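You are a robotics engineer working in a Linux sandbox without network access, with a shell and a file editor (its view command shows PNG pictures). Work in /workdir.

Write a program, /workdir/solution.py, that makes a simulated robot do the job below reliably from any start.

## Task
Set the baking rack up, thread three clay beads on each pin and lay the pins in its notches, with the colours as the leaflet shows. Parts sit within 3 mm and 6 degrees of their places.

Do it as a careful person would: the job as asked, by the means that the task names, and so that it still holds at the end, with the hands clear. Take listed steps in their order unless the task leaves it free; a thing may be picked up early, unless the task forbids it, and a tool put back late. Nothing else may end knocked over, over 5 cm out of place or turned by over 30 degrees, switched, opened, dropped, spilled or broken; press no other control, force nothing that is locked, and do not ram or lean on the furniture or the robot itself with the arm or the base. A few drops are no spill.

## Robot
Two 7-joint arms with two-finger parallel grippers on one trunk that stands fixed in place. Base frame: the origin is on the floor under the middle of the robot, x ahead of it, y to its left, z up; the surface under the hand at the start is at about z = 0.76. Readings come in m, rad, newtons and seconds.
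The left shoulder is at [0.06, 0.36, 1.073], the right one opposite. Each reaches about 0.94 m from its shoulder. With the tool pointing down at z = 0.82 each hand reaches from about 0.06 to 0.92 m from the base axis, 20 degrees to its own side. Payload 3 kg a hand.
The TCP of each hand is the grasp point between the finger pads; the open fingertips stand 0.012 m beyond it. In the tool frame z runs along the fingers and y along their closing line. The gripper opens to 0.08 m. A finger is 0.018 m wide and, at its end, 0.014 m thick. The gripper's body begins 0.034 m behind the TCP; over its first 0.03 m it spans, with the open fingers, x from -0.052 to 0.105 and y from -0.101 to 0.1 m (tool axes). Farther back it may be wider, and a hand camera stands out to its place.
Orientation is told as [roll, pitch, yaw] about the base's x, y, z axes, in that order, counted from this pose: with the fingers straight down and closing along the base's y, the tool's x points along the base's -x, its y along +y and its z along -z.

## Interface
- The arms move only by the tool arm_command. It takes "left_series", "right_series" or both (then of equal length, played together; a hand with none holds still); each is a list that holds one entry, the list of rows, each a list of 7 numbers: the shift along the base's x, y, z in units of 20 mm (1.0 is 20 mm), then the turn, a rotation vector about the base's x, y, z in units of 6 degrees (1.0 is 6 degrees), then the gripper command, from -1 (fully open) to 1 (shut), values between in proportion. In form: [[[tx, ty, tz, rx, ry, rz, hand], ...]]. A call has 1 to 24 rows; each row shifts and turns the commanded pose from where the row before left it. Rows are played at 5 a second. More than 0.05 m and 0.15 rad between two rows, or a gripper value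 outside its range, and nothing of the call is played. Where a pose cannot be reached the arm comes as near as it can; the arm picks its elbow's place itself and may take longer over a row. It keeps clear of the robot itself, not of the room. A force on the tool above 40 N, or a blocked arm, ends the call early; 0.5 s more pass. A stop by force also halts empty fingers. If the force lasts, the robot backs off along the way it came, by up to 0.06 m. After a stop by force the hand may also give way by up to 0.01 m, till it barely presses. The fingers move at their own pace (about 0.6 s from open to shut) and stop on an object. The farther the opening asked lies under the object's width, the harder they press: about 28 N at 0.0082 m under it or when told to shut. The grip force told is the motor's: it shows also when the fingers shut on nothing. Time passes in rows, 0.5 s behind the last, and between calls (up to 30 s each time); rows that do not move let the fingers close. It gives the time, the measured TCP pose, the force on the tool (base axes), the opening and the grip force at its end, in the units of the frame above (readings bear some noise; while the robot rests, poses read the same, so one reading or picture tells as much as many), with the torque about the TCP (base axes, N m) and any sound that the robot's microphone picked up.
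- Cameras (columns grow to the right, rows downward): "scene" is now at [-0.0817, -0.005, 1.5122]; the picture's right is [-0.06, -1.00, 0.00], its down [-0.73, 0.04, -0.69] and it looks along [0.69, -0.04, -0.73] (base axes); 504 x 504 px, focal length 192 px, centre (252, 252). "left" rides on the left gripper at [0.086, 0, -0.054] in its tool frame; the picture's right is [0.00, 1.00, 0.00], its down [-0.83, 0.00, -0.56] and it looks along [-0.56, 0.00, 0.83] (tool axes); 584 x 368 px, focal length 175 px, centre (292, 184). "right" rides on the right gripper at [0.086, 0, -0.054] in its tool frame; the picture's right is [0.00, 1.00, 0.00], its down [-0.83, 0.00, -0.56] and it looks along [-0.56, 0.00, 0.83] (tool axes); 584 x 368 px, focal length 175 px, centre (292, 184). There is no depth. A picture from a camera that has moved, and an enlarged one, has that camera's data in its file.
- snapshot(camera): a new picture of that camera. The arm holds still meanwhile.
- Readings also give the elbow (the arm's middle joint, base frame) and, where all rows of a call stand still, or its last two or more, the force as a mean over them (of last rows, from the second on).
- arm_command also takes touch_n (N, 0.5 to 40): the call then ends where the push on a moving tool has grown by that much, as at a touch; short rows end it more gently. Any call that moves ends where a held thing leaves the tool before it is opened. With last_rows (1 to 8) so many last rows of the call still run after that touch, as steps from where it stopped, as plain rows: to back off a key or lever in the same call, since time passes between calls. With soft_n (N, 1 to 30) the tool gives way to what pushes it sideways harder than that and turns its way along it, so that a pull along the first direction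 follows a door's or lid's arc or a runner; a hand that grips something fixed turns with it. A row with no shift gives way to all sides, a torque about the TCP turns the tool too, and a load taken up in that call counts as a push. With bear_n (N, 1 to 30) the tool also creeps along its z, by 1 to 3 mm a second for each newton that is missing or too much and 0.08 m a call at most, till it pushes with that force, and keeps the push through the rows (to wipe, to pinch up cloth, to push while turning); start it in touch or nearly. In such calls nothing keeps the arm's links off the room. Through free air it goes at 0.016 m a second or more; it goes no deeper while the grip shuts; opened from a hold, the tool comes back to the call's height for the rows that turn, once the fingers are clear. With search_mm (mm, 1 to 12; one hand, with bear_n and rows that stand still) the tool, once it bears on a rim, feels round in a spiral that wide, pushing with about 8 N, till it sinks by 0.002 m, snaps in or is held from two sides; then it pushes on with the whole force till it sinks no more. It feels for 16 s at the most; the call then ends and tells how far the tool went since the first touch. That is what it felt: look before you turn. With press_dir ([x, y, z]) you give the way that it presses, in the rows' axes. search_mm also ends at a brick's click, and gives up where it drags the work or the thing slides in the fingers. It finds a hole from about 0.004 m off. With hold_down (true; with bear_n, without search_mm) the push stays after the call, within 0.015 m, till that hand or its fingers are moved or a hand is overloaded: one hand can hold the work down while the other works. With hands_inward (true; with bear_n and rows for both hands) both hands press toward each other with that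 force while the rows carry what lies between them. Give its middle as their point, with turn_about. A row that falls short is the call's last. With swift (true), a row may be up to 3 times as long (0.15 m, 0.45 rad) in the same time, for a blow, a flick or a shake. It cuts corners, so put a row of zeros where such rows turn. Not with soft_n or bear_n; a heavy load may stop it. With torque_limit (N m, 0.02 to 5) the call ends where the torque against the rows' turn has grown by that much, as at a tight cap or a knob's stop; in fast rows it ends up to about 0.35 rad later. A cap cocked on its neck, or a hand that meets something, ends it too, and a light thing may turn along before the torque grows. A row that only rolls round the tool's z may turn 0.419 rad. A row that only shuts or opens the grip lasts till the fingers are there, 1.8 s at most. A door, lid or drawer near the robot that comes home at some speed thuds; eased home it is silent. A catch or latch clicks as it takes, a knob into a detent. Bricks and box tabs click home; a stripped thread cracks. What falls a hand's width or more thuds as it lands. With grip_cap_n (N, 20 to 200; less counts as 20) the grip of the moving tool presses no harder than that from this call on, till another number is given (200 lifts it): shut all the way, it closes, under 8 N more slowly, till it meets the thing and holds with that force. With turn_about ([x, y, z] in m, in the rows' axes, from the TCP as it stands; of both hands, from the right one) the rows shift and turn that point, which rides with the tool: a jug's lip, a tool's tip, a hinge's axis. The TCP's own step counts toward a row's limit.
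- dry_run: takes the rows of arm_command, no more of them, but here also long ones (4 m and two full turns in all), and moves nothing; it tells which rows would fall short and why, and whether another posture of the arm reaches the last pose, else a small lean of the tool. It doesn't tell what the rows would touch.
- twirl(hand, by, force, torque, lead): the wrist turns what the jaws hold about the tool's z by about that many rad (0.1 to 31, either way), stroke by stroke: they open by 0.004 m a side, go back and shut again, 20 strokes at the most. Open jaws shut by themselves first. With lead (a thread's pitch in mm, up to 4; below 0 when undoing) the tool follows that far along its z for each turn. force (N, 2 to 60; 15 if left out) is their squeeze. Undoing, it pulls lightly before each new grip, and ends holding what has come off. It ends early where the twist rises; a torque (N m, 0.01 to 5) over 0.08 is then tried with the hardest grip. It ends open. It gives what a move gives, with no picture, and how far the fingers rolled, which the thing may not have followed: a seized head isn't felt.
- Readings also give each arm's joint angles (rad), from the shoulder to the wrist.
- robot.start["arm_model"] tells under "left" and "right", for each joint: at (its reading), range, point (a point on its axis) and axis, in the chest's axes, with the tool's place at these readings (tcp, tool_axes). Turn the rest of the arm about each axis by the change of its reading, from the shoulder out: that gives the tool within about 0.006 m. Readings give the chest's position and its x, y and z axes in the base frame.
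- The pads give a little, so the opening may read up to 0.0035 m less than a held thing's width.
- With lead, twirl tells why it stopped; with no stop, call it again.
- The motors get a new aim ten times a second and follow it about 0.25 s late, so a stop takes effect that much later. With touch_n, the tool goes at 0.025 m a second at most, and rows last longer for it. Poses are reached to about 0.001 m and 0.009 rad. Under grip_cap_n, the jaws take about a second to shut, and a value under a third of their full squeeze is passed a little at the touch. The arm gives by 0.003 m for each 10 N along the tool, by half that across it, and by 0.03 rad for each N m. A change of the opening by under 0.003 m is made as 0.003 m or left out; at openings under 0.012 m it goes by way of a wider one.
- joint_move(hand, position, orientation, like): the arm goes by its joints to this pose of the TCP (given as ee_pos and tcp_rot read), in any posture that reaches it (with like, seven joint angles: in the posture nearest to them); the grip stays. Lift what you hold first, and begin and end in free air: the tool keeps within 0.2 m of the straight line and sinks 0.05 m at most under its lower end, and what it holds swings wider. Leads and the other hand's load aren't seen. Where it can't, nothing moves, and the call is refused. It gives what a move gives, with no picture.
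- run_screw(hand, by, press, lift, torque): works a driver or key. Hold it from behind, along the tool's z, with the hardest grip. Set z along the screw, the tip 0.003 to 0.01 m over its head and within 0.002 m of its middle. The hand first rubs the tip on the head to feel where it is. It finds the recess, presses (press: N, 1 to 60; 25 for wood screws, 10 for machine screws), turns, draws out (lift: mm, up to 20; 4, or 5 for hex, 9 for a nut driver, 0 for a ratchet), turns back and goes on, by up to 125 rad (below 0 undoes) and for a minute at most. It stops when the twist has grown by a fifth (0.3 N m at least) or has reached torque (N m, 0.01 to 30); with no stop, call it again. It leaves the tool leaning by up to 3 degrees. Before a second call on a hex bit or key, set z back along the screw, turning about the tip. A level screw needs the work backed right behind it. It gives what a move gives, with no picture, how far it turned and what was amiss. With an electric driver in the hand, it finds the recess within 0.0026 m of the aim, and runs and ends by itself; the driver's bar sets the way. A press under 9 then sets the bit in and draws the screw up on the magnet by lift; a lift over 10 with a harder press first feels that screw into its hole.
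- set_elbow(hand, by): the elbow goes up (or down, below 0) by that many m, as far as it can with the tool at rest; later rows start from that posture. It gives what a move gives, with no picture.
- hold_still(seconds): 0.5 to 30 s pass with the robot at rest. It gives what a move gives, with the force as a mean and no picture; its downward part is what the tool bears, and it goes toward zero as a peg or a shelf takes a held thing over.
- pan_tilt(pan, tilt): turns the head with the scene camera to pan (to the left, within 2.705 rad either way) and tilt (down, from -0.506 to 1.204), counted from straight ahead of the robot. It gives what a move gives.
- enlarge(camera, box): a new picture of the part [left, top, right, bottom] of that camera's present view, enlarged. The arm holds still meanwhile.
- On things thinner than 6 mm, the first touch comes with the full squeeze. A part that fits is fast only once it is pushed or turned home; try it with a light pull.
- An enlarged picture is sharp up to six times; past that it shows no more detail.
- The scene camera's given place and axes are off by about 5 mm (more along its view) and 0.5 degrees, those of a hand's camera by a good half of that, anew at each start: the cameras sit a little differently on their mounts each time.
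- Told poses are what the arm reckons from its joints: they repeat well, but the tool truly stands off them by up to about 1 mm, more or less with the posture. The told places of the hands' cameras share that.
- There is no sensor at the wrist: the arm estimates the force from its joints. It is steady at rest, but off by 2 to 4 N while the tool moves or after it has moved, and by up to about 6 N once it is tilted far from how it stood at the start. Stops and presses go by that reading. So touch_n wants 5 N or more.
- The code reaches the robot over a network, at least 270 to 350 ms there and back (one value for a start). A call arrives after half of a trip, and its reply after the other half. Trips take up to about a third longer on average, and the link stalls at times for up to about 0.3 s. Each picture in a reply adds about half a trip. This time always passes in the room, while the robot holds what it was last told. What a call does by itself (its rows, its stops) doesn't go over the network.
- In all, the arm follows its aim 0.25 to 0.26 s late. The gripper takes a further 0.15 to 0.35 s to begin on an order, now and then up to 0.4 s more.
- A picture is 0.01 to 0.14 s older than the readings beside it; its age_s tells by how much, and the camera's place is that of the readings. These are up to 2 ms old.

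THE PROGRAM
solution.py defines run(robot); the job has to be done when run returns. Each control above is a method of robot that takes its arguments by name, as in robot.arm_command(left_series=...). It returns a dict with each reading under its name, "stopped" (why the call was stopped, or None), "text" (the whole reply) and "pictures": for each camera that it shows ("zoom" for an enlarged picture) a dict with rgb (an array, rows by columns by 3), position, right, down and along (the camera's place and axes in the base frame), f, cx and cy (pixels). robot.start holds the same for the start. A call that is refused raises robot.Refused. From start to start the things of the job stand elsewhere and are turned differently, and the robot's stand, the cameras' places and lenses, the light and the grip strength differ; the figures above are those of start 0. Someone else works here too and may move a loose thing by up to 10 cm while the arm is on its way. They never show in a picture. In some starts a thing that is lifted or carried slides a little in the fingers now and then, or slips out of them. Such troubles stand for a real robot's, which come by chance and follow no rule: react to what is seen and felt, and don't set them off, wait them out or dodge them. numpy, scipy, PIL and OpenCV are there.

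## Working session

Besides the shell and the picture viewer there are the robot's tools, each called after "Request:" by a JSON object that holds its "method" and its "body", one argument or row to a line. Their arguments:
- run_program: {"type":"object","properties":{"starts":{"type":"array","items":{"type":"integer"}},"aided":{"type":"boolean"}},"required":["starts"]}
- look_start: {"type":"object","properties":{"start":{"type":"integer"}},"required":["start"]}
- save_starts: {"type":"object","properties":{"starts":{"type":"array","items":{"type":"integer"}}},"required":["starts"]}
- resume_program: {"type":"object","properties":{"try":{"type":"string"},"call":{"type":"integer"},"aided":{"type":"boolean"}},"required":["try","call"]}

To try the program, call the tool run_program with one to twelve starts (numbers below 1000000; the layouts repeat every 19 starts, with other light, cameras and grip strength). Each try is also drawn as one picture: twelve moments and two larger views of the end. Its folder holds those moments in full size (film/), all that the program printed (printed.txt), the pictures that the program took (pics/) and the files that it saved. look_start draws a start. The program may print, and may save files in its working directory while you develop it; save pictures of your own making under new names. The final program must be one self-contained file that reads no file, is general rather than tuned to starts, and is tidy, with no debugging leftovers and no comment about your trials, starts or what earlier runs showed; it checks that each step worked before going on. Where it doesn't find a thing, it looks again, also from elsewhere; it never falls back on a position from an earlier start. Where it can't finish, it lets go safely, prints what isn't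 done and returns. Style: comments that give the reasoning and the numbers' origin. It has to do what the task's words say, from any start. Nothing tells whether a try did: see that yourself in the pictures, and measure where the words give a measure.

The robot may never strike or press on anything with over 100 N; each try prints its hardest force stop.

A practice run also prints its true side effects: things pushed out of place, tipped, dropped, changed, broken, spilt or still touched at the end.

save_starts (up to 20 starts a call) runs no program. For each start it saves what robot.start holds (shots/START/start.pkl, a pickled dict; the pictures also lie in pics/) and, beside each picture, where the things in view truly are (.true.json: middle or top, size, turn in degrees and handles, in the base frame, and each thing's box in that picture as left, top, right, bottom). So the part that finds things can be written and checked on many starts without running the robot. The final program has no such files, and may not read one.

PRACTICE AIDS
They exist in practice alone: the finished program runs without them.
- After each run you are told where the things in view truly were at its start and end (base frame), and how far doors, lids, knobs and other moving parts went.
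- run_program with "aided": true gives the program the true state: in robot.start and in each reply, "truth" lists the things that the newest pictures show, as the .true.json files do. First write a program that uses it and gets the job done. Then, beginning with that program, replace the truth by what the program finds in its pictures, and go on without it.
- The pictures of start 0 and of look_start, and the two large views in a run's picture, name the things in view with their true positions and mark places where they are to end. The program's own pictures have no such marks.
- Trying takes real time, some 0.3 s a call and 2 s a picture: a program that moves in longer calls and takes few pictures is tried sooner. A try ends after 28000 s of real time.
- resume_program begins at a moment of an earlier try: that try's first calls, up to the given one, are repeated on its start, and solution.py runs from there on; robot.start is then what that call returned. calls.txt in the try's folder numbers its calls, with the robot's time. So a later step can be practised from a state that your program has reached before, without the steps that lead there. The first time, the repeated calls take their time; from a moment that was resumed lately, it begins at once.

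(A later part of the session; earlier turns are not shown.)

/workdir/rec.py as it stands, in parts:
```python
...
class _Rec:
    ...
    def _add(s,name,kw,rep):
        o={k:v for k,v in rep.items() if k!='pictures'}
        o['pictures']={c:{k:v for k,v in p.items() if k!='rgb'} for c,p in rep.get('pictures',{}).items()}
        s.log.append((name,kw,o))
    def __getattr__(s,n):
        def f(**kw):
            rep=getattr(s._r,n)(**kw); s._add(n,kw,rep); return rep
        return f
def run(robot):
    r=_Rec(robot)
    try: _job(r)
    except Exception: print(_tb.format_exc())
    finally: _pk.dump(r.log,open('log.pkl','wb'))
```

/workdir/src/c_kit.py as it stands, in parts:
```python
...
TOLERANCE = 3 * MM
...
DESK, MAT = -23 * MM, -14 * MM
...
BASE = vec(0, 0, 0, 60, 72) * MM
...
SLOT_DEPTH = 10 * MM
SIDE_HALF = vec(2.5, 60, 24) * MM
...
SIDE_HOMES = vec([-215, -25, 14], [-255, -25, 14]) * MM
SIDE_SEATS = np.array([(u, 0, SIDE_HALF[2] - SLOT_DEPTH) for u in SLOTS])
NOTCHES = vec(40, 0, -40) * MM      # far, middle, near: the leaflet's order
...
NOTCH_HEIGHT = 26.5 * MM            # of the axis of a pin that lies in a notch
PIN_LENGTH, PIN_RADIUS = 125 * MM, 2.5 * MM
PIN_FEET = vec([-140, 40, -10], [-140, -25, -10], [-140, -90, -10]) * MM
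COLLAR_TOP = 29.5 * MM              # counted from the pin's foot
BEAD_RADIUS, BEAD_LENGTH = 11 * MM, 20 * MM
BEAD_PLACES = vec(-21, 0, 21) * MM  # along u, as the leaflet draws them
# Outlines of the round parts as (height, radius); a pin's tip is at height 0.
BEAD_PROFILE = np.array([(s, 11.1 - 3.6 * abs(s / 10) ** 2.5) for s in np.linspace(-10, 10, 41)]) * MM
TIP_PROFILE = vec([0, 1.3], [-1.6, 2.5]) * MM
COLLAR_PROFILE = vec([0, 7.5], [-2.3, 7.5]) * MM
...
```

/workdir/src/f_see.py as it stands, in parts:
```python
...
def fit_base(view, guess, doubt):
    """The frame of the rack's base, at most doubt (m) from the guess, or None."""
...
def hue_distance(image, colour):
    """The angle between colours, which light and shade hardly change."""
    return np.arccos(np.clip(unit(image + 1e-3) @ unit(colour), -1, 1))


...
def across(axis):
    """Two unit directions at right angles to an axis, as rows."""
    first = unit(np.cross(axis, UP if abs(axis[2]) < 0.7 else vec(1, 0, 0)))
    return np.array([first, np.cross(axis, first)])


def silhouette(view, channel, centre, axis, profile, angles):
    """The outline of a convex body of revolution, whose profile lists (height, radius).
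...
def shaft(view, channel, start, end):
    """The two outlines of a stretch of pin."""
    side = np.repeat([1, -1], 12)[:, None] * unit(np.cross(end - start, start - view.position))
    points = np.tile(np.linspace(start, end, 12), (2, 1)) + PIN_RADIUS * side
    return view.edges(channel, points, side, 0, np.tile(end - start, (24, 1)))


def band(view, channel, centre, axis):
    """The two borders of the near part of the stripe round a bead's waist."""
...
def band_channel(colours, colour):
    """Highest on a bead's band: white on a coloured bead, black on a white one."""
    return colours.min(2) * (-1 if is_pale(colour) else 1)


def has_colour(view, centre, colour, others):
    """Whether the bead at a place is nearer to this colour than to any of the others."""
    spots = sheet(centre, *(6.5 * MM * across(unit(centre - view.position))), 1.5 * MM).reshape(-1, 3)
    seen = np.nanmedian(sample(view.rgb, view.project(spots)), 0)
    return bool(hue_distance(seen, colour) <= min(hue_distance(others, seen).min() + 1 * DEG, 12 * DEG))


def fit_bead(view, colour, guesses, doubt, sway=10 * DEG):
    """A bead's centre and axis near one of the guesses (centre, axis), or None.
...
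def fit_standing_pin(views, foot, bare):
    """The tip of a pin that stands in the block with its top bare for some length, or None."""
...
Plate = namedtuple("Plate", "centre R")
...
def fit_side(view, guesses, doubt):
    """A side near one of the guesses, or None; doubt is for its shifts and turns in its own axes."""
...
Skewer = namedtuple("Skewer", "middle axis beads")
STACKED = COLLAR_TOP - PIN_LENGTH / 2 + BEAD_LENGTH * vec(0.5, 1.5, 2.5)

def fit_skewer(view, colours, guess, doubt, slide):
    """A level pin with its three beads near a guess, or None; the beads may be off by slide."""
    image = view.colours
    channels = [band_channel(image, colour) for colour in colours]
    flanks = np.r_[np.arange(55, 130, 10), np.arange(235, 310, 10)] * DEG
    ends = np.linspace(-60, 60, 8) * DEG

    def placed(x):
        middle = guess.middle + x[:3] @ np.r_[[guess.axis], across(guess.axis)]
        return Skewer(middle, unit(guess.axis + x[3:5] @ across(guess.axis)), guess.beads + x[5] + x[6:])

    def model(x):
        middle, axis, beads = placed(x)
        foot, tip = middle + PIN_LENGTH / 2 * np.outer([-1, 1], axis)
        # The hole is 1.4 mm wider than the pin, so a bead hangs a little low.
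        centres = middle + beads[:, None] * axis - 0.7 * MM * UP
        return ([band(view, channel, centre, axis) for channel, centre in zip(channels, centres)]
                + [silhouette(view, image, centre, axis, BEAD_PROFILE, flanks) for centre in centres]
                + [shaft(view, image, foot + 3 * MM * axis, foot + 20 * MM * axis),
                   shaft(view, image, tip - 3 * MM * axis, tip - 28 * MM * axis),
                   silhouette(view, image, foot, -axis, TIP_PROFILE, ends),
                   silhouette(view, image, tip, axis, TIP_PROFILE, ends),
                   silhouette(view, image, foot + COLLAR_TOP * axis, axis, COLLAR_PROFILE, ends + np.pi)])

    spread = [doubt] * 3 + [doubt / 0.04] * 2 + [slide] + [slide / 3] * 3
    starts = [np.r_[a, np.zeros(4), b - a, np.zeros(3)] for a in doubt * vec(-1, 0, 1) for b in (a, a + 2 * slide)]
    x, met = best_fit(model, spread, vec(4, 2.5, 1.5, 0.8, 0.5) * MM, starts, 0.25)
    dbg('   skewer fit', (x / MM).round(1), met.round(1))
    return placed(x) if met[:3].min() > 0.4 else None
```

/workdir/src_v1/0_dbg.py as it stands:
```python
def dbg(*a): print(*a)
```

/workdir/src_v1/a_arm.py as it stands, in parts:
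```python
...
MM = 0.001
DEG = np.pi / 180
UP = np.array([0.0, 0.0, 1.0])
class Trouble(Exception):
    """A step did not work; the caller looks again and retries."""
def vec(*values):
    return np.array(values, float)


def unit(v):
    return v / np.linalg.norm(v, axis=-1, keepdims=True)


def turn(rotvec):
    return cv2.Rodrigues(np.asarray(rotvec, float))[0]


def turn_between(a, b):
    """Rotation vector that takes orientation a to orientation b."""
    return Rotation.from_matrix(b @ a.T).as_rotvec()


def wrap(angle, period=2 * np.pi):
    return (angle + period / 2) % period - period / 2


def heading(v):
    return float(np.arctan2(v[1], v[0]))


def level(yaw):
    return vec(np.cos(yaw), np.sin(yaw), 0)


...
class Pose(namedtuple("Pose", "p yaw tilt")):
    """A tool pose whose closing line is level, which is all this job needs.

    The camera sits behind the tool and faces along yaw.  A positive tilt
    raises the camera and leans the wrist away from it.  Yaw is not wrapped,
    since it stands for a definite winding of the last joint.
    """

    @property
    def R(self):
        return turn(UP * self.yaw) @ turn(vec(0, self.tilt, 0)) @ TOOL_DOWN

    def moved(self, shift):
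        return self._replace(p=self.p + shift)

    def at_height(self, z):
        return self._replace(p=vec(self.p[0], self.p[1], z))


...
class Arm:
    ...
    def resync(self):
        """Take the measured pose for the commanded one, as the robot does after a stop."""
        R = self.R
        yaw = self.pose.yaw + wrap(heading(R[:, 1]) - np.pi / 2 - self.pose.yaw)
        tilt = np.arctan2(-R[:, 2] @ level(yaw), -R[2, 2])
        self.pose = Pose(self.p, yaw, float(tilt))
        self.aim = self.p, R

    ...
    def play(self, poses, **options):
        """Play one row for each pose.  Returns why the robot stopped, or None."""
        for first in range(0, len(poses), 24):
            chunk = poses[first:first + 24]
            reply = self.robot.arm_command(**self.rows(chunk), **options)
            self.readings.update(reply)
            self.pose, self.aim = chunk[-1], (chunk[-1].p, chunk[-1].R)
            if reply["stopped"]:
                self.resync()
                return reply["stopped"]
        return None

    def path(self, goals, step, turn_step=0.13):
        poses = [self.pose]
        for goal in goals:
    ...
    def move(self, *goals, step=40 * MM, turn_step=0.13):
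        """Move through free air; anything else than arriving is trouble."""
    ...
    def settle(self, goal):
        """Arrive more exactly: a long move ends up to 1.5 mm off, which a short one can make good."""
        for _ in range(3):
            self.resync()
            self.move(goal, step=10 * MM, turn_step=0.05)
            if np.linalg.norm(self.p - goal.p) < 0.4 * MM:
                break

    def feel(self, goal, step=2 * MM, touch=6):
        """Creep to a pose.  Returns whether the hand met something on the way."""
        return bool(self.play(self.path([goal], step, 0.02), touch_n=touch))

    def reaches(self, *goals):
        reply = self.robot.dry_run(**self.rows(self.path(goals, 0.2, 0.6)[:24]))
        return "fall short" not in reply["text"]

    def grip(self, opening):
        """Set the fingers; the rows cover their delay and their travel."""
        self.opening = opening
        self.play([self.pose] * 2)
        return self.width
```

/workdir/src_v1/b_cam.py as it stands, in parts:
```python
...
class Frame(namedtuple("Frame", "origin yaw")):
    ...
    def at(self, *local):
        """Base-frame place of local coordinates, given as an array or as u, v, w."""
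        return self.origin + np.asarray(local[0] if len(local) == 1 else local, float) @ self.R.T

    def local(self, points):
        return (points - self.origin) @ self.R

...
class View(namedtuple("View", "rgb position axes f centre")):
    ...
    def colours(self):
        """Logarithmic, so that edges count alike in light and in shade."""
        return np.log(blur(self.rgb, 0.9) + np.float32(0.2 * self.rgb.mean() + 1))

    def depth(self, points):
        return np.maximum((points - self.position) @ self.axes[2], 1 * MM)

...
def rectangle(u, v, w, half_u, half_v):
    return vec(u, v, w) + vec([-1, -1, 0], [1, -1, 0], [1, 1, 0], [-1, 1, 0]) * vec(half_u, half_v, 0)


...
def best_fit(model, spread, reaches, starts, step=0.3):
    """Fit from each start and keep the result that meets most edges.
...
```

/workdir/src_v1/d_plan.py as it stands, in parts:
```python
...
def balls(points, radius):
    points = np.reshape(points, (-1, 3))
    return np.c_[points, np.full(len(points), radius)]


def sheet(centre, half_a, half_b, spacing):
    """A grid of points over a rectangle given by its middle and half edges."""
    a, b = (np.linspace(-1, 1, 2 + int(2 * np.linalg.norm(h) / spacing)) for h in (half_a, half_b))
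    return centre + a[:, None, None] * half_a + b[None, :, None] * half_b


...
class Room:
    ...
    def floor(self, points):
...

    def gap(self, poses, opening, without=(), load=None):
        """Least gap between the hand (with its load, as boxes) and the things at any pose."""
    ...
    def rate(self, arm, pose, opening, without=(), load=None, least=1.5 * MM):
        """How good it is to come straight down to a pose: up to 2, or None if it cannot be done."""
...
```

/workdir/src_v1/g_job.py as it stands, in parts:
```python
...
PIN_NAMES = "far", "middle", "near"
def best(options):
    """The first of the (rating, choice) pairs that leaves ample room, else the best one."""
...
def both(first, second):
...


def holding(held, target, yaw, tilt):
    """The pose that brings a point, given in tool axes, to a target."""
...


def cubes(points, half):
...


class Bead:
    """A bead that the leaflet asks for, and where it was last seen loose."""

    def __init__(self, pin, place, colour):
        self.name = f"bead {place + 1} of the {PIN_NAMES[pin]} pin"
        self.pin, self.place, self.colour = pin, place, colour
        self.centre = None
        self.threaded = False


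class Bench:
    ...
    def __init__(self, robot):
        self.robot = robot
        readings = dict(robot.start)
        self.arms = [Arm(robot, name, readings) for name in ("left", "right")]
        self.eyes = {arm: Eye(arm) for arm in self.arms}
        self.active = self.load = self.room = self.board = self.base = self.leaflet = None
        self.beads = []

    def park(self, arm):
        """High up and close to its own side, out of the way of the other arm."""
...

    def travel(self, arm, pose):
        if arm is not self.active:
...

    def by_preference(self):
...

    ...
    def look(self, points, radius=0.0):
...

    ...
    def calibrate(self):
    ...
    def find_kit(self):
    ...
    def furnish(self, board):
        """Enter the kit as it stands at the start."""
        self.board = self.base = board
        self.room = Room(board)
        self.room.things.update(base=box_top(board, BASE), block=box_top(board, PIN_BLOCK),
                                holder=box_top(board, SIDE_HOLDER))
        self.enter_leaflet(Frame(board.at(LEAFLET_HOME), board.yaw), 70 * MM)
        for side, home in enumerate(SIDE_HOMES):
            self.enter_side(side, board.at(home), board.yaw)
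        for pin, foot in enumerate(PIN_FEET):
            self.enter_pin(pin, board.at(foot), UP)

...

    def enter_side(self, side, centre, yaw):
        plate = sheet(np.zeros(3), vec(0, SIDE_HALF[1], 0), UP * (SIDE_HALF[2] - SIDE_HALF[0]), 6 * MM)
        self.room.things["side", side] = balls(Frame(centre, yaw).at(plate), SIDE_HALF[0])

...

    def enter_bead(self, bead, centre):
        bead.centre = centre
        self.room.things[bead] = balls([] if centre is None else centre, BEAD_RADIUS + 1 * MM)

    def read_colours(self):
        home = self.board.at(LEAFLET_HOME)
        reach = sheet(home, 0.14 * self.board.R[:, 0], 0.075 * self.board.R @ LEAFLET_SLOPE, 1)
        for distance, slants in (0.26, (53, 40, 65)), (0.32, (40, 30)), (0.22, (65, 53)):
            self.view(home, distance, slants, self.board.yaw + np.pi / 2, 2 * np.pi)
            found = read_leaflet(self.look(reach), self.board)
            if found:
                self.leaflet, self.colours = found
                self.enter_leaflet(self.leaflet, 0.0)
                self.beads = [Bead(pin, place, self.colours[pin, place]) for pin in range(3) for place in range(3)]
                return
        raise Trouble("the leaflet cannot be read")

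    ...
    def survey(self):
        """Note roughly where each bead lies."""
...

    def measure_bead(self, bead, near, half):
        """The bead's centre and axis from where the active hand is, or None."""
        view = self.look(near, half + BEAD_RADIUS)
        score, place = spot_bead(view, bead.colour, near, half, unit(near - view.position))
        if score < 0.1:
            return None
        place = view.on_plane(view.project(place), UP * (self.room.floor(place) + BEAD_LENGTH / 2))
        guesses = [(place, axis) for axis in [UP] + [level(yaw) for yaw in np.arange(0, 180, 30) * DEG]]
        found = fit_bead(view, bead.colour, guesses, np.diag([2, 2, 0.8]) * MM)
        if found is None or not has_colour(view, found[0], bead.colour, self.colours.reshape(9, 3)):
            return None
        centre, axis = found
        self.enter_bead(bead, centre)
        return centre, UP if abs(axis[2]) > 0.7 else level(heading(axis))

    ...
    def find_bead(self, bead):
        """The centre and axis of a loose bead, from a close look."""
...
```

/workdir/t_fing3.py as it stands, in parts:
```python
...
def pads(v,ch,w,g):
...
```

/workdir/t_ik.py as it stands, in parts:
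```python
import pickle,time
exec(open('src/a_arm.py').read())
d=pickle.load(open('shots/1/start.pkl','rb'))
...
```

View /workdir/v/a.png

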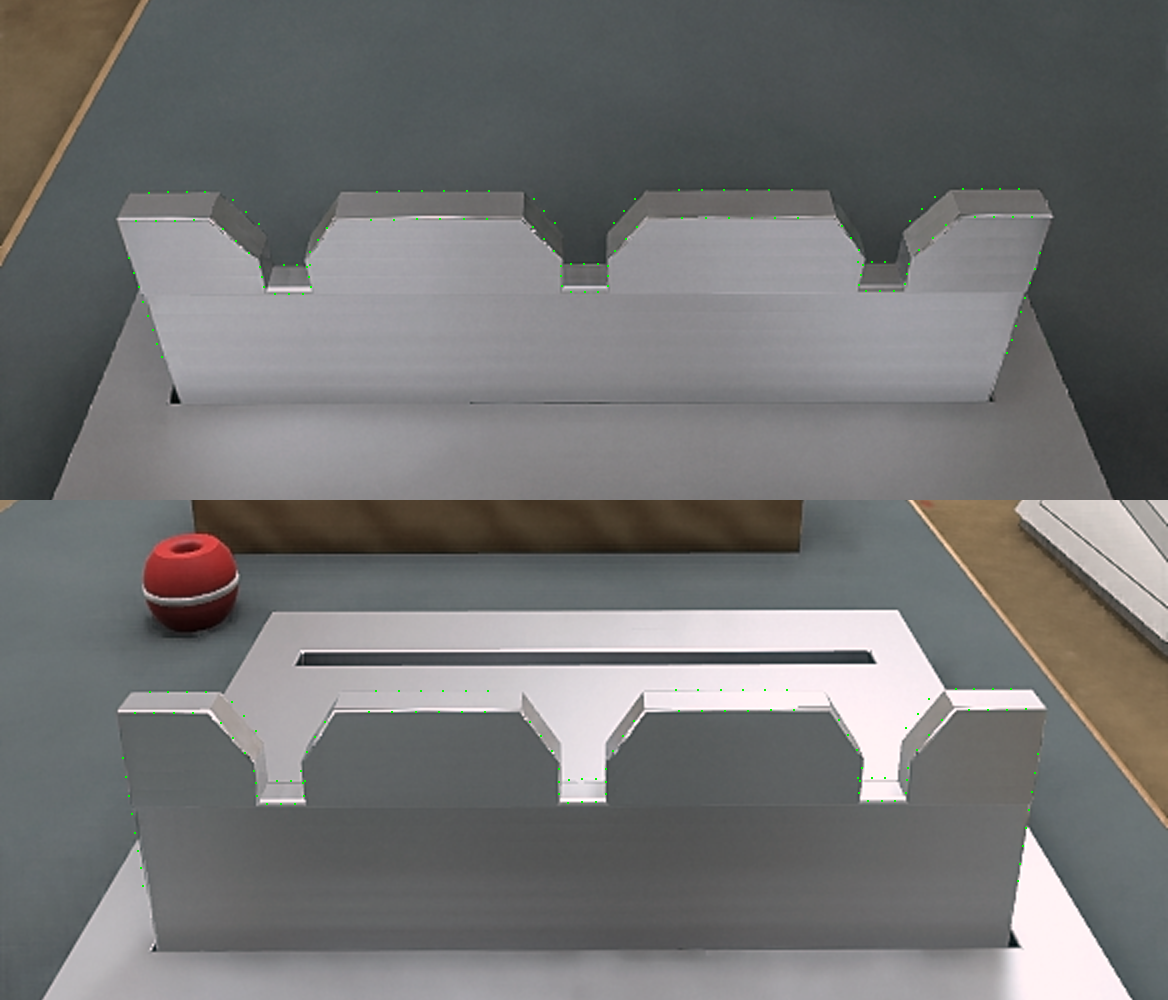

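```bash
cd /workdir && python - <<'E'
p='src/a_arm.py'; s=open(p).read()
s=s.replace('''            if reply["stopped"]:
                self.resync()
                return reply["stopped"]
''','''            if reply["stopped"]:
                self.resync()
            if self.opening == 0 and not self.holds:
                raise Trouble(f"the {self.name} hand's fingers are empty")
            if reply["stopped"]:
                return reply["stopped"]
''')
s=s.replace('''    @property
    def force(self):''','''    @property
    def holds(self):
        # The thinnest part, a pin, reads 3.5 mm between the pads.
        return self.opening == 0 and self.width > 1.5 * MM

    @property
    def force(self):''')
s=s.replace('''        for _ in range(3):
            self.resync()
            self.move(goal, step=10 * MM, turn_step=0.05)
            if np.linalg.norm(self.p - goal.p) < 0.4 * MM:
                break
''','''        for _ in range(3):
            self.resync()
            self.move(goal, step=10 * MM, turn_step=0.05)
            if np.linalg.norm(self.p - goal.p) < 0.6 * MM:
                break
''')
a=s.index("    def reaches"); b=s.index("    def grip")
s=s[:a]+s[b:]
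open(p,'w').write(s)

p='src/f_see.py'; s=open(p).read()
a=s.index("def fit_skewer")
s=s[:a]+'''def fit_skewer(view, colours, guesses, doubt):
    """A pin with beads of these colours near one of the guesses, or None.

    doubt is for the pin's shift along itself, across and up, for its turn
    across and up, and for the beads' shift along the pin.
    """
    image = view.colours
    channels = [band_channel(image, colour) for colour in colours]
    flanks = np.r_[np.arange(55, 130, 10), np.arange(235, 310, 10)] * DEG
    ends = np.linspace(-60, 60, 8) * DEG
    fits = []
    for guess in guesses:
        def placed(x):
            middle = guess.middle + x[:3] @ np.r_[[guess.axis], across(guess.axis)]
            return Skewer(middle, unit(guess.axis + x[3:5] @ across(guess.axis)), guess.beads + x[5] + x[6:])

        def model(x):
            middle, axis, beads = placed(x)
            foot, tip = middle + PIN_LENGTH / 2 * np.outer([-1, 1], axis)
            centres = middle + beads[:, None] * axis - BEAD_SAG * UP
            return ([band(view, channel, centre, axis) for channel, centre in zip(channels, centres)]
                    + [silhouette(view, image, centre, axis, BEAD_PROFILE, flanks) for centre in centres]
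                    + [shaft(view, image, foot + 3 * MM * axis, foot + 20 * MM * axis),
                       shaft(view, image, tip - 3 * MM * axis, tip - 28 * MM * axis),
                       silhouette(view, image, foot, -axis, TIP_PROFILE, ends),
                       silhouette(view, image, tip, axis, TIP_PROFILE, ends),
                       silhouette(view, image, foot + COLLAR_TOP * axis, axis, COLLAR_PROFILE, ends + np.pi)])

        spread = np.r_[doubt, np.full(len(colours), doubt[5] / 2)]
        x, met = best_fit(model, spread, vec(4, 2.5, 1.5, 0.8, 0.5) * MM, [None], 0.25)
        fits.append((met, placed(x), x))
    met, found, x = max(fits, key=lambda fit: fit[0].sum())
    dbg('   skewer fit', np.array([f[0].sum() for f in fits]).round(1), (x / MM).round(1), met.round(1))
    return found if met[:len(colours)].min() > 0.4 and met.mean() > 0.55 else None
'''
open(p,'w').write(s)
p='src/c_kit.py'; s=open(p).read()
s=s.replace("BEAD_PLACES =","BEAD_SAG = 0.7 * MM                 # the hole is 1.4 mm wider than the pin\nBEAD_PLACES =")
open(p,'w').write(s)

p='src/g_job.py'; s=open(p).read()
s=s.replace('''        self.threaded = False
''','''        self.lifted = self.threaded = False
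''')
s=s.replace("        self.beads = []\n\n","        self.sides, self.pins, self.beads = {}, {}, []\n\n",1)
s=s.replace("self.enter_side(side, board.at(home), board.yaw)","self.enter_side(side, Plate(board.at(home), board.R))")
s=s.replace("self.enter_pin(pin, board.at(foot), UP)","self.enter_pin(pin, Skewer(board.at(foot) + PIN_LENGTH / 2 * UP, UP, STACKED[:0]))")
a=s.index("    def enter_side"); b=s.index("    def enter_bead")
s=s[:a]+'''    def enter_side(self, side, plate):
        self.sides[side] = plate
        self.room.things["side", side] = balls(plate_points(plate, 6 * MM), SIDE_HALF[0])

    def enter_pin(self, pin, skewer):
        self.pins[pin] = skewer
        self.room.things["pin", pin] = skewer_balls(skewer)

'''+s[b:]
s=s.replace('''class Bead:''','''def plate_points(plate, spacing):
    half = SIDE_HALF - SIDE_HALF[0]
    return sheet(plate.centre, half[1] * plate.R[:, 1], half[2] * plate.R[:, 2], spacing).reshape(-1, 3)


def skewer_balls(skewer):
    def along(places):
        return skewer.middle + np.reshape(places, (-1, 1)) * skewer.axis

    return np.r_[balls(along(np.linspace(-1, 1, 25) * (PIN_LENGTH / 2 - PIN_RADIUS)), PIN_RADIUS),
                 balls(along(skewer.beads), BEAD_RADIUS)]


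class Bead:''')
open(p,'w').write(s)
E
cat > src/h_job.py <<'E'


# ---------------------------------------------------------------------------
# The job
# ---------------------------------------------------------------------------

# How a hand takes a bead: the arm, its pose, its opening, and the tilt at which the bead's hole is upright.
Grasp = namedtuple("Grasp", "arm pose opening upright")


class Job(Bench):
    """Each step looks first, returns True if it sees its work done, and else works on it."""

    def __init__(self, robot):
        super().__init__(robot)
        self.taken = None           # where the hand went down for a part, and how wide open
        self.mounted, self.lifted, self.laid = set(), set(), set()

    def take(self, arm, pose, least, most):
        """Come down round a part with open fingers, and grip it."""
        self.taken = pose, arm.opening
        arm.settle(pose.at_height(arm.p[2]))
        if arm.feel(pose, step=4 * MM, touch=8):
            raise Trouble("the fingers met something on their way down")
        arm.settle(pose)
        if not least < arm.grip(0.0) < most:
            raise Trouble(f"the fingers closed to {arm.width / MM:.1f} mm")

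    def lift(self, name, load, rise):
        """Draw a part straight up, slowly, since it may have to leave a slot or hole."""
        self.room.things.pop(name, None)
        self.load = load
        self.active.move(self.active.pose.moved(rise * UP), step=5 * MM)

    def let_go(self, opening=None):
        arm = self.active
        arm.grip(opening or self.taken[1])
        self.load = self.taken = None
        arm.move(arm.pose.moved(40 * MM * UP), step=15 * MM)

    def clear_hand(self):
        """After a step broke off: put back what the hand still holds, and come up."""
        if self.taken:
            if self.load is not None and self.active.holds:
                self.travel(self.active, self.taken[0].moved(25 * MM * UP))
                self.active.feel(self.taken[0])
            self.let_go()

    # --- Sides -------------------------------------------------------------

    def find_side(self, side):
        """A side that stands in any of the slots, perhaps with one end on the rim."""
        slots = np.r_[self.board.at(SIDE_HOMES), self.base.at(SIDE_SEATS)]
        slots = [slot for slot in slots if abs(self.board.R[:, 0] @ (slot - self.sides[1 - side].centre)) > 20 * MM]
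        slots.sort(key=lambda slot: np.linalg.norm(slot - self.sides[side].centre))
        R = self.base.R
        for slot, slants in itertools.product(slots, [(45, 35), (55, 25)]):
            # Its face shows the notches, which tell its place far better than its top does.
            self.view(slot + 12 * MM * UP, 0.16, slants, self.base.yaw, np.pi)
            view = self.look(plate_points(Plate(slot + 8 * MM * UP, R), 1), 12 * MM)
            # An end that is up on the rim raises the middle by half the slot's depth.
            guesses = [Plate(slot, R)] + [
                Plate(slot + v * R[:, 1] + SLOT_DEPTH / 2 * UP, R @ turn(vec(np.sign(v) * 5 * DEG, 0, 0)))
                for v in vec(2, 7, 12, 17, -2, -7, -12, -17) * MM]
            plate = fit_side(view, guesses, vec(1 * MM, 3 * MM, 2 * MM, 2 * DEG, 1.5 * DEG, 0.5 * DEG))
            if plate:
                dbg('  side', side, 'at', (R.T @ (plate.centre - slot) / MM).round(1), (turn_between(np.eye(3), R.T @ plate.R) / DEG).round(1))
                self.enter_side(side, plate)
                return plate
        raise Trouble("a side of the rack is not to be found")

    def plan_side(self, side, plate):
        """The arm, and its poses for taking a side and for seating it."""
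        opening = 16 * MM
        seat = self.base.at(SIDE_SEATS[side])
        name, near = ("side", side), [("side", 0), ("side", 1), "base", "holder"]

        def options():
            # The hand is wider than the way to the pins, so it has to pass between two of them.
            for tilt, along, arm in itertools.product(vec(0, -7, 7, -15, 15, -25, 25) * DEG,
                                                      vec(7.5, 0, -7.5, 20, -20, 32, -32, 52, -52) * MM,
                                                      self.by_preference()):
                grip = vec(0, along, 6 * MM)
                for yaw in self.yaws(arm, seat, np.pi, self.base.yaw + np.pi / 2):
                    forward = plate.R[:, 1] * np.sign(plate.R[:, 1] @ level(yaw))
                    take = Pose(plate.centre + plate.R @ grip, yaw, tilt - np.arcsin(forward[2]))
                    put = Pose(seat + self.base.R @ grip, yaw, tilt)
                    # Next to the other side there is never much room, so that does not count in the rating.
                    if min(self.room.gap([pose], opening, [name]) for pose in (take, put)) > 1.5 * MM:
                        yield both(*(self.room.rate(arm, pose, opening, near) for pose in (take, put))), (arm, take, put)

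        choice = best(options())
        if choice is None:
            raise Trouble("no hand can carry a side to its slot")
        choice[0].opening = opening
        return choice

    def mount_side(self, side):
        """Stand a side in its slot in the base."""
        plate = self.find_side(side)
        seat = self.base.at(SIDE_SEATS[side])
        if np.linalg.norm(plate.centre - seat) < TOLERANCE and abs(plate.R[2, 1]) < 1.5 * DEG:
            self.mounted.add(side)
            return True
        arm, take, put = self.plan_side(side, plate)
        dbg('side', side, arm.name, round(put.tilt / DEG), (self.base.local(put.p) / MM).round())
        self.travel(arm, take.moved(40 * MM * UP))
        self.take(arm, take, 2.5 * MM, 7 * MM)
        put = put.moved(put.R @ (take.R.T @ (arm.p - take.p) * vec(1, 0, 1)))
        self.lift(("side", side), cubes((plate_points(plate, 20 * MM) - arm.p) @ arm.R, 5 * MM), 25 * MM)
        self.travel(arm, put.moved((SLOT_DEPTH + 15 * MM) * UP))
        base = fit_base(self.look(self.base.at(rectangle(*BASE)), 10 * MM), self.base, 3 * MM) or self.base
        dbg('  base', (self.base.local(base.origin) / MM).round(1))
        put = Pose(base.at(self.base.local(put.p)), put.yaw + wrap(base.yaw - self.base.yaw), put.tilt)
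        self.insert_side(put)
        self.enter_side(side, Plate(seat, self.base.R))
        self.let_go()

    def insert_side(self, put):
        """Feel a held side into the slot; if it has slid in the fingers, the slot lies a little aside."""
        arm = self.active
        for along in vec(0, 4, -4, 8, -8, 12, -12) * MM:
            arm.settle(put.moved(along * self.base.R[:, 1] + (SLOT_DEPTH + 12 * MM) * UP))
            # The slot's bevel pushes the hand aside; going on from where it stopped follows the bevel.
            for _ in range(4):
                before = arm.p[2]
                touched = arm.feel(arm.pose.at_height(put.p[2] - 1 * MM), touch=8)
                dbg('  insert', along, touched, (self.base.R.T @ (arm.p - put.p) / MM).round(1), arm.force)
                if not touched or before - arm.p[2] < 0.4 * MM or arm.p[2] < put.p[2] + 1 * MM:
                    break
            # A side that stops short may only be let go if the slot holds it from both faces.
            stop = arm.pose
            if stop.p[2] < put.p[2] + 2 * MM or all(
                    arm.feel(stop.moved(way * self.base.R[:, 0]), step=1 * MM) for way in (3 * MM, -3 * MM)):
                arm.feel(stop, step=1 * MM)
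                return
            arm.move(arm.pose.moved(10 * MM * UP), step=5 * MM)
        raise Trouble("the side does not go into its slot")

    # --- Beads -------------------------------------------------------------

    def grasps(self, bead, centre, axis, any_way=False):
        """Rated ways to take a loose bead; any_way gives up on being able to thread it from the grasp."""
        lying = axis[2] < 0.5 and not any_way
        # A lying bead is taken with the tool leaning along its hole, and then turned by a right angle.
        tilts = [(35, -55), (25, -65), (-15, 75)] if lying else [(t, t) for t in (0, -15, 15, 28)]
        for (tilt, upright), arm in itertools.product(np.array(tilts) * DEG, self.by_preference()):
            # The lowest corner of a fingertip stays 2 mm off the floor.
            height = self.room.floor(centre) + 14 * MM * np.cos(tilt) + 9 * MM * abs(np.sin(tilt))
            yaws = self.yaws(arm, centre, np.pi, heading(axis)) if lying else self.yaws(arm, centre, 15 * DEG, self.board.yaw)
            for (opening, ahead), yaw in itertools.product(vec([40, 0], [30, 0], [30, 4], [30, -4]) * MM, yaws):
                pose = Pose(centre + ahead * level(yaw), yaw, tilt).at_height(height)
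                yield self.room.rate(arm, pose, opening, [bead]), Grasp(arm, pose, opening, upright)

    def tip(self, pin):
        return self.pins[pin].middle + PIN_LENGTH / 2 * self.pins[pin].axis

    def measure_pin(self, pin):
        """Find how a pin leans in its hole.  Each look tells its place across the view, so it takes two."""
        foot, beads = self.board.at(PIN_FEET[pin]), self.pins[pin].beads
        top = foot + PIN_LENGTH * UP
        bare = min(PIN_LENGTH - COLLAR_TOP - len(beads) * BEAD_LENGTH - 12 * MM, 45 * MM)
        views, yaws = [], []
        for _ in range(4):
            self.view(top - bare / 2 * UP, 0.13, (45, 35, 55), step=15 * DEG, unlike=yaws[-2:])
            yaws.append(self.active.pose.yaw)
            views.append(self.look([top, top - bare * UP], 12 * MM))
            tip = fit_standing_pin(views, foot, bare) if len(views) > 1 else None
            if tip is not None:
                axis = unit(tip - foot)
                self.enter_pin(pin, Skewer(tip - PIN_LENGTH / 2 * axis, axis, beads))
                return
        raise Trouble(f"the {PIN_NAMES[pin]} pin is not to be seen in the block")

    def threadings(self, arm, pin, held, tilt):
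        """Rated poses in which a held bead is well down on a pin."""
        target = self.tip(pin) - 7 * MM * UP
        for yaw in self.yaws(arm, target, 15 * DEG, self.board.yaw):
            pose = holding(held, target, yaw, tilt)
            yield self.room.rate(arm, pose, 34 * MM, [("pin", pin)], least=4 * MM), pose

    def plan_bead(self, bead, centre, axis):
        """The best grasp from which the same hand can thread the bead, or None."""
        onward = {}

        def options():
            for rating, grasp in self.grasps(bead, centre, axis):
                key = grasp.arm, grasp.upright
                if rating is not None and key not in onward:
                    held = grasp.pose.R.T @ (centre - grasp.pose.p)
                    pose = best(self.threadings(grasp.arm, bead.pin, held, grasp.upright))
                    onward[key] = pose and self.room.rate(grasp.arm, pose, 34 * MM, [("pin", bead.pin)])
                yield both(rating, onward.get(key)), grasp

        return best(options())

    def pick_bead(self, bead, grasp, centre, axis):
        """Take a bead.  Returns its centre and axis in tool axes."""
        arm, pose = grasp.arm, grasp.pose
        arm.opening = grasp.opening
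        self.travel(arm, pose.moved(45 * MM * UP))
        found = self.measure_bead(bead, centre, 8 * MM)
        if found is None or abs(found[1] @ axis) < np.cos(15 * DEG):
            raise Trouble(f"{bead.name} is no longer as it was")
        swing = 0.0 if axis[2] > 0.5 else wrap(heading(found[1]) - heading(axis), np.pi)
        self.take(arm, Pose(pose.p + (found[0] - centre) * vec(1, 1, 0), pose.yaw + swing, pose.tilt), 17 * MM, 26 * MM)
        held = (arm.R.T @ (found[0] - arm.p)) * vec(1, 0, 1), arm.R.T @ found[1]
        self.lift(bead, cubes(held[0], BEAD_RADIUS), 20 * MM)
        return held

    def bead_in_hand(self, bead, centre, axis):
        """Measure a held bead anew, since it may have slid or turned; all in tool axes."""
        arm = self.active
        view = self.look(arm.p + arm.R @ centre, 20 * MM)
        guesses = [(arm.p + arm.R @ (centre + vec(x, 0, z) * MM), arm.R @ turn(vec(0, swing * DEG, 0)) @ axis)
                   for swing in (0, 30, -30) for x in (0, 5, -5) for z in (0, 5, -5)]
        found = fit_bead(view, bead.colour, guesses, np.diag([2, 0.6, 2]) * MM @ arm.R.T)
        if found is None:
            raise Trouble(f"{bead.name} is not to be seen between the fingers")
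        dbg('  in hand', ((arm.R.T @ (found[0] - arm.p) - centre) / MM).round(1), ((arm.R.T @ found[1] - axis) / DEG).round(1))
        return arm.R.T @ (found[0] - arm.p), arm.R.T @ found[1]

    def thread(self, bead):
        """Put a bead on its pin, which stands in the block."""
        if bead.lifted and self.is_threaded(bead):
            return True
        bead.lifted = False
        centre, axis = self.find_bead(bead)
        grasp = self.plan_bead(bead, centre, axis)
        if grasp is None:
            return self.shift_bead(bead, centre, axis)
        arm, pin, tilt = grasp.arm, bead.pin, grasp.upright
        dbg(bead.name, arm.name, 'tilt', round(grasp.pose.tilt / DEG), 'open', grasp.opening)
        held, axis = self.pick_bead(bead, grasp, centre, axis)
        bead.lifted = True
        for _ in range(3):
            self.measure_pin(pin)
            held, axis = self.bead_in_hand(bead, held, axis)
            tilt += wrap(-np.arctan2(axis[0], axis[2]) - tilt, np.pi)
            goal = best(self.threadings(arm, pin, held, tilt))
            if goal is None:
                break
            self.travel(arm, goal.moved(36 * MM * UP))
            arm.settle(goal.moved(22 * MM * UP))
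            touched = arm.feel(goal)
            dbg('  thread tilt', round(tilt / DEG), 'touched', touched, ((arm.p - goal.p) / MM).round(1), arm.force)
            # From 9 mm on, the tip is through the hole's funnel.
            if arm.p[2] - goal.p[2] < 8 * MM:
                return self.let_go(34 * MM)
            arm.move(arm.pose.moved(15 * MM * UP), step=5 * MM)
        raise Trouble(f"{bead.name} does not go onto its pin")

    def is_threaded(self, bead):
        middle, axis, _ = self.pins[bead.pin]
        place = middle + STACKED[bead.place] * axis
        along_block = self.board.yaw + np.pi / 2
        for attempt in range(3):
            self.view(place, 0.17, (45, 35), step=15 * DEG, unlike=[along_block] + [self.active.pose.yaw] * attempt)
            view = self.look(place, 20 * MM)
            found = fit_bead(view, bead.colour, [(place, axis)], np.diag([2, 2, 1.5]) * MM, 3 * DEG)
            if found and np.linalg.norm(found[0] - place) < 5 * MM and has_colour(view, found[0], bead.colour, self.colours):
                bead.threaded = True
                self.enter_pin(bead.pin, Skewer(middle, axis, STACKED[:bead.place + 1]))
                return True
        return False

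    def shift_bead(self, bead, centre, axis):
        """Move a bead that cannot be threaded from where it is to a free spot near the pins."""
        grasp = best(self.grasps(bead, centre, axis, any_way=True))
        if grasp is None:
            raise Trouble(f"no hand can get at {bead.name}")
        dbg('shift', bead.name, grasp.arm.name)
        arm, tilt = grasp.arm, grasp.pose.tilt
        held, _ = self.pick_bead(bead, grasp, centre, axis)
        things = np.concatenate(list(self.room.things.values()))
        spots = self.board.at(sheet(vec(0.1, -0.04, MAT + BEAD_RADIUS), vec(0.15, 0, 0), vec(0, 0.1, 0), 25 * MM)).reshape(-1, 3)
        spots = [spot for spot in spots if np.linalg.norm((things[:, :3] - spot)[:, :2], axis=1).min() > 45 * MM]
        spots.sort(key=lambda spot: np.linalg.norm(spot - self.board.origin))
        poses = (holding(held, spot, yaw, tilt) for spot in spots for yaw in self.yaws(arm, spot, 45 * DEG, self.board.yaw))
        pose = best((self.room.rate(arm, pose.moved(3 * MM * UP), 34 * MM), pose) for pose in poses)
        if pose is None:
            raise Trouble(f"there is no free spot for {bead.name}")
        self.travel(arm, pose.moved(30 * MM * UP))
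        arm.feel(pose.moved(-1.5 * MM * UP), step=3 * MM)
        self.enter_bead(bead, arm.p + arm.R @ held)
        self.let_go(34 * MM)

    # --- Pins --------------------------------------------------------------

    def in_notches(self, pin, shift=0.0):
        return self.base.at(shift, NOTCHES[pin], NOTCH_HEIGHT)

    def plan_pin(self, pin):
        """The arm, and its poses for taking a pin by its tip and for laying it."""
        opening, name = 18 * MM, ("pin", pin)
        middle, axis, _ = self.pins[pin]
        # The grasp point is so near the tip that the fingers stay outside the rack.
        reach = PIN_LENGTH / 2 - 5.5 * MM
        point, goal = middle + reach * axis, self.in_notches(pin, reach + 0.5 * MM)
        rack = [name, "base", ("side", 0)]

        def options():
            for tilt, arm in itertools.product(vec(45, 35, 55) * DEG, self.by_preference()):
                puts = (Pose(goal, yaw, tilt) for yaw in self.yaws(arm, goal, 2 * np.pi, self.base.yaw))
                put = best((self.room.rate(arm, pose, opening, rack), pose) for pose in puts)
                ways = (15 * DEG, self.board.yaw) if axis[2] > 0.99 else (2 * np.pi, heading(axis))
                for yaw in self.yaws(arm, point, *ways) if put else ():
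                    take = Pose(point, yaw, tilt - np.arctan2(axis[2], axis @ level(yaw)))
                    yield both(*(self.room.rate(arm, pose, opening, rack) for pose in (take, put))), (arm, take, put)

        choice = best(options())
        if choice is None:
            raise Trouble(f"no hand can carry the {PIN_NAMES[pin]} pin to the rack")
        choice[0].opening = opening
        return choice

    def carry_pin(self, pin):
        """Take a threaded pin by its tip, turn it level and lay it in its notches."""
        arm, take, put = self.plan_pin(pin)
        dbg('pin', pin, arm.name, round(take.tilt / DEG))
        middle, axis, _ = self.pins[pin]
        self.travel(arm, take.moved(35 * MM * UP))
        self.take(arm, take, 2 * MM, 7 * MM)
        held = Skewer(arm.R.T @ (middle - arm.p), arm.R.T @ axis, STACKED)
        self.lifted.add(pin)
        self.lift(("pin", pin), cubes(skewer_balls(held)[:, :3], BEAD_RADIUS), 30 * MM)

        # Until it is over the rack the pin stays tip up, so that the beads rest on the collar.
        above = put.moved(0.13 * UP)
        self.travel(arm, above._replace(tilt=put.tilt - 45 * DEG))
        arm.move(put.moved(0.08 * UP), put.moved(30 * MM * UP), step=20 * MM, turn_step=0.08)
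        view = self.look(np.r_[skewer_balls(held)[:, :3] @ arm.R.T + arm.p, self.base.at(rectangle(*BASE))], 5 * MM)
        # It may have slid out a little, or sagged about the pads.
        guesses = [Skewer(arm.p + R @ (held.middle - out * held.axis), R @ held.axis, STACKED)
                   for R in (arm.R @ turn(vec(0, sag, 0)) for sag in vec(0, -7, -14, 7) * DEG)
                   for out in vec(0, 5, 10) * MM]
        seen = fit_skewer(view, self.colours[pin], guesses, vec(3 * MM, 1.5 * MM, 3 * MM, 1.5 * DEG, 4 * DEG, 0.5 * MM))
        if seen is None:
            raise Trouble(f"the {PIN_NAMES[pin]} pin is not to be seen in the hand")
        base = fit_base(view, self.base, 3 * MM) or self.base
        dbg('  base', (self.base.local(base.origin) / MM).round(1), 'in hand', ((arm.R.T @ (seen.middle - arm.p) - held.middle) / MM).round(1))
        middle = arm.R.T @ (seen.middle - arm.p)
        yaw, tilt = arm.pose.yaw + wrap(base.yaw - heading(seen.axis)), arm.pose.tilt + np.arcsin(seen.axis[2])

        def pose(shift, rise):
            return holding(middle, base.at(shift, NOTCHES[pin], NOTCH_HEIGHT + rise), yaw, tilt)

        # It goes down 3 mm to the right, where collar and beads have equal room, and slides home at the bottom.
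        arm.settle(pose(3 * MM, 22 * MM))
        touched = arm.feel(pose(3 * MM, 1.5 * MM))
        if arm.p[2] > pose(3 * MM, 6 * MM).p[2]:
            raise Trouble(f"the {PIN_NAMES[pin]} pin does not go into its notches")
        goal = pose(0.3 * MM, 0.5 * MM)
        arm.resync()
        touched2 = arm.feel(goal, step=1 * MM)
        dbg('  lay touched', touched, touched2, (base.R.T @ (arm.p - goal.p) / MM).round(1), arm.force)
        self.enter_pin(pin, Skewer(self.in_notches(pin), self.base.R[:, 0], STACKED))
        self.let_go()

    def measure_laid(self, pin):
        """A pin that lies in its notches with the right beads on it, in the base's frame; or None."""
        place = self.in_notches(pin)
        # Seen aslant from the front or the back, a pin that rides high stands out as well.
        for slants in (30, 20), (10, 40):
            self.view(place, 0.16, slants, self.base.yaw + np.pi / 2, np.pi)
            view = self.look(np.r_[self.base.at(rectangle(*BASE)), place + np.outer([-0.065, 0.065], self.base.R[:, 0])], 5 * MM)
            base = fit_base(view, self.base, 3 * MM)
            if base is None:
                continue
            guesses = [Skewer(base.at(shift, NOTCHES[pin], NOTCH_HEIGHT), base.R[:, 0], STACKED + slide)
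                       for shift in vec(0, 4, -4) * MM for slide in vec(0, 3.5, 7) * MM]
            seen = fit_skewer(view, self.colours[pin], guesses, vec(2 * MM, 1.5 * MM, 1 * MM, 1.5 * DEG, 1.5 * DEG, 2 * MM))
            if seen and all(has_colour(view, seen.middle + along * seen.axis, colour, self.colours)
                            for along, colour in zip(seen.beads, self.colours[pin])):
                self.base = base
                self.enter_pin(pin, seen)
                seen = Skewer(base.local(seen.middle), seen.axis @ base.R, seen.beads)
                dbg('  laid', pin, ((seen.middle - vec(0, NOTCHES[pin], NOTCH_HEIGHT)) / MM).round(1), (seen.axis[1:] / DEG).round(1), ((seen.middle[0] + seen.beads - BEAD_PLACES) / MM).round(1))
                return seen
        return None

    def slide_beads(self, pin, place, shift):
        """Slide a bead along its pin; it pushes those in its way."""
        # Between the beads of two pins there are 18 mm, which leaves a finger 2 mm on either side.
        opening, rack = 26 * MM, [("pin", k) for k in range(3)] + [("side", 0), ("side", 1)]
        middle, axis, beads = self.pins[pin]
        centre = middle + beads[place] * axis - BEAD_SAG * UP
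        # Toward the middle of the rack the fingers keep farther from the sides.
        point = centre + 7 * MM * UP + (1 - place) * 2 * MM * axis
        poses = ((arm, Pose(point, yaw, tilt * DEG)) for tilt in (0, 10, -10) for arm in self.by_preference()
                 for yaw in self.yaws(arm, centre, np.pi, self.base.yaw))
        choice = best((self.room.rate(arm, pose, opening, rack), (arm, pose)) for arm, pose in poses)
        if choice is None:
            raise Trouble(f"no hand can get at the beads of the {PIN_NAMES[pin]} pin")
        arm, pose = choice
        arm.opening = opening
        self.travel(arm, pose.moved(45 * MM * UP))
        found = fit_bead(self.look(centre, 20 * MM), self.colours[pin, place], [(centre, axis)], np.diag([2, 2, 0.7]) * MM, 2 * DEG)
        dbg('  slide', place, round(shift / MM, 1), arm.name, found and (self.base.R.T @ (found[0] - centre) / MM).round(1))
        self.take(arm, pose.moved((found[0] - centre) * vec(1, 1, 0)) if found else pose, 17 * MM, 26 * MM)
        start = arm.p
        touched = arm.feel(arm.pose.moved(shift * axis), step=1 * MM, touch=8)
        dbg('  slid', touched, (self.base.R.T @ (arm.p - start) / MM).round(1), arm.force)
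        self.let_go()

    def lay(self, pin):
        """Lay a threaded pin in its notches, with its beads where the leaflet draws them."""
        seen = self.measure_laid(pin) if pin in self.lifted else None
        if seen is None:
            self.measure_pin(pin)
            return self.carry_pin(pin)
        # The limits leave room within the tolerance for the play in slots and notches.
        off = seen.middle - vec(0, NOTCHES[pin], NOTCH_HEIGHT)
        if abs(off[0]) > 1.8 * MM or np.linalg.norm(off) > TOLERANCE or seen.axis[0] < np.cos(3 * DEG):
            return self.carry_pin(pin)
        # The beads came down against the collar, and the leaflet has them up to 4 mm from there.
        short = BEAD_PLACES - seen.beads - off[0] / 2
        if np.abs(short).max() + abs(off[0]) / 2 < 2.1 * MM:
            self.laid.add(pin)
            return True
        way = np.sign(short[np.abs(short).argmax()])
        stray = np.flatnonzero(way * short > 0.8 * MM)
        self.slide_beads(pin, stray[0 if way > 0 else -1], short[stray].mean())

    # --- All of it ---------------------------------------------------------

    def insist(self, step, *arguments):
        for _ in range(9):
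            try:
                self.clear_hand()
                if step(*arguments):
                    return
            except Trouble as trouble:
                print(f"Trying again: {trouble}.")
                dbg('TROUBLE', trouble, self.active.readings['time_s'], self.board.local(self.active.p).round(3))
        raise Trouble("a step keeps failing")

    def do(self):
        self.calibrate()
        self.find_kit()
        self.read_colours()
        self.survey()
        for side in range(2):
            self.insist(self.mount_side, side)
        for bead in self.beads:
            self.insist(self.thread, bead)
        for pin in range(3):
            self.insist(self.lay, pin)
        self.park(self.active)


def run(robot):
    Job(robot).do()
E
python - <<'E'
p='/workdir/src/f_see.py'; s=open(p).read()
s=s.replace("hue_distance(others, seen).min()","hue_distance(others.reshape(-1, 3), seen).min()")
open(p,'w').write(s)
p='/workdir/src/g_job.py'; s=open(p).read()
s=s.replace("self.colours.reshape(9, 3)","self.colours")
open(p,'w').write(s)
p='/workdir/rec.py'; s=open(p).read()
s=s.replace("    except Exception: print(_tb.format_exc())\n","    except Exception: dbg(_tb.format_exc()); print(_tb.format_exc()[-300:])\n")
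s=s.replace("finally: _pk.dump(r.log,open('log.pkl','wb'))","finally: _pk.dump(r.log,open('log.pkl','wb')); open('dbg.txt','w').write('\\n'.join(_log)+'\\n')")
s=s.replace("rep=getattr(s._r,n)(**kw); s._add(n,kw,rep); return rep","rep=getattr(s._r,n)(**kw); s._add(n,kw,rep)\n            if rep.get('stopped') and 'touch' not in rep['stopped']: dbg('STOP call',len(s.log)-1,rep['stopped'][:90])\n            return rep")
open(p,'w').write(s)
E
./mk.sh; python -c "import solution"
```

```text
(no output)
```

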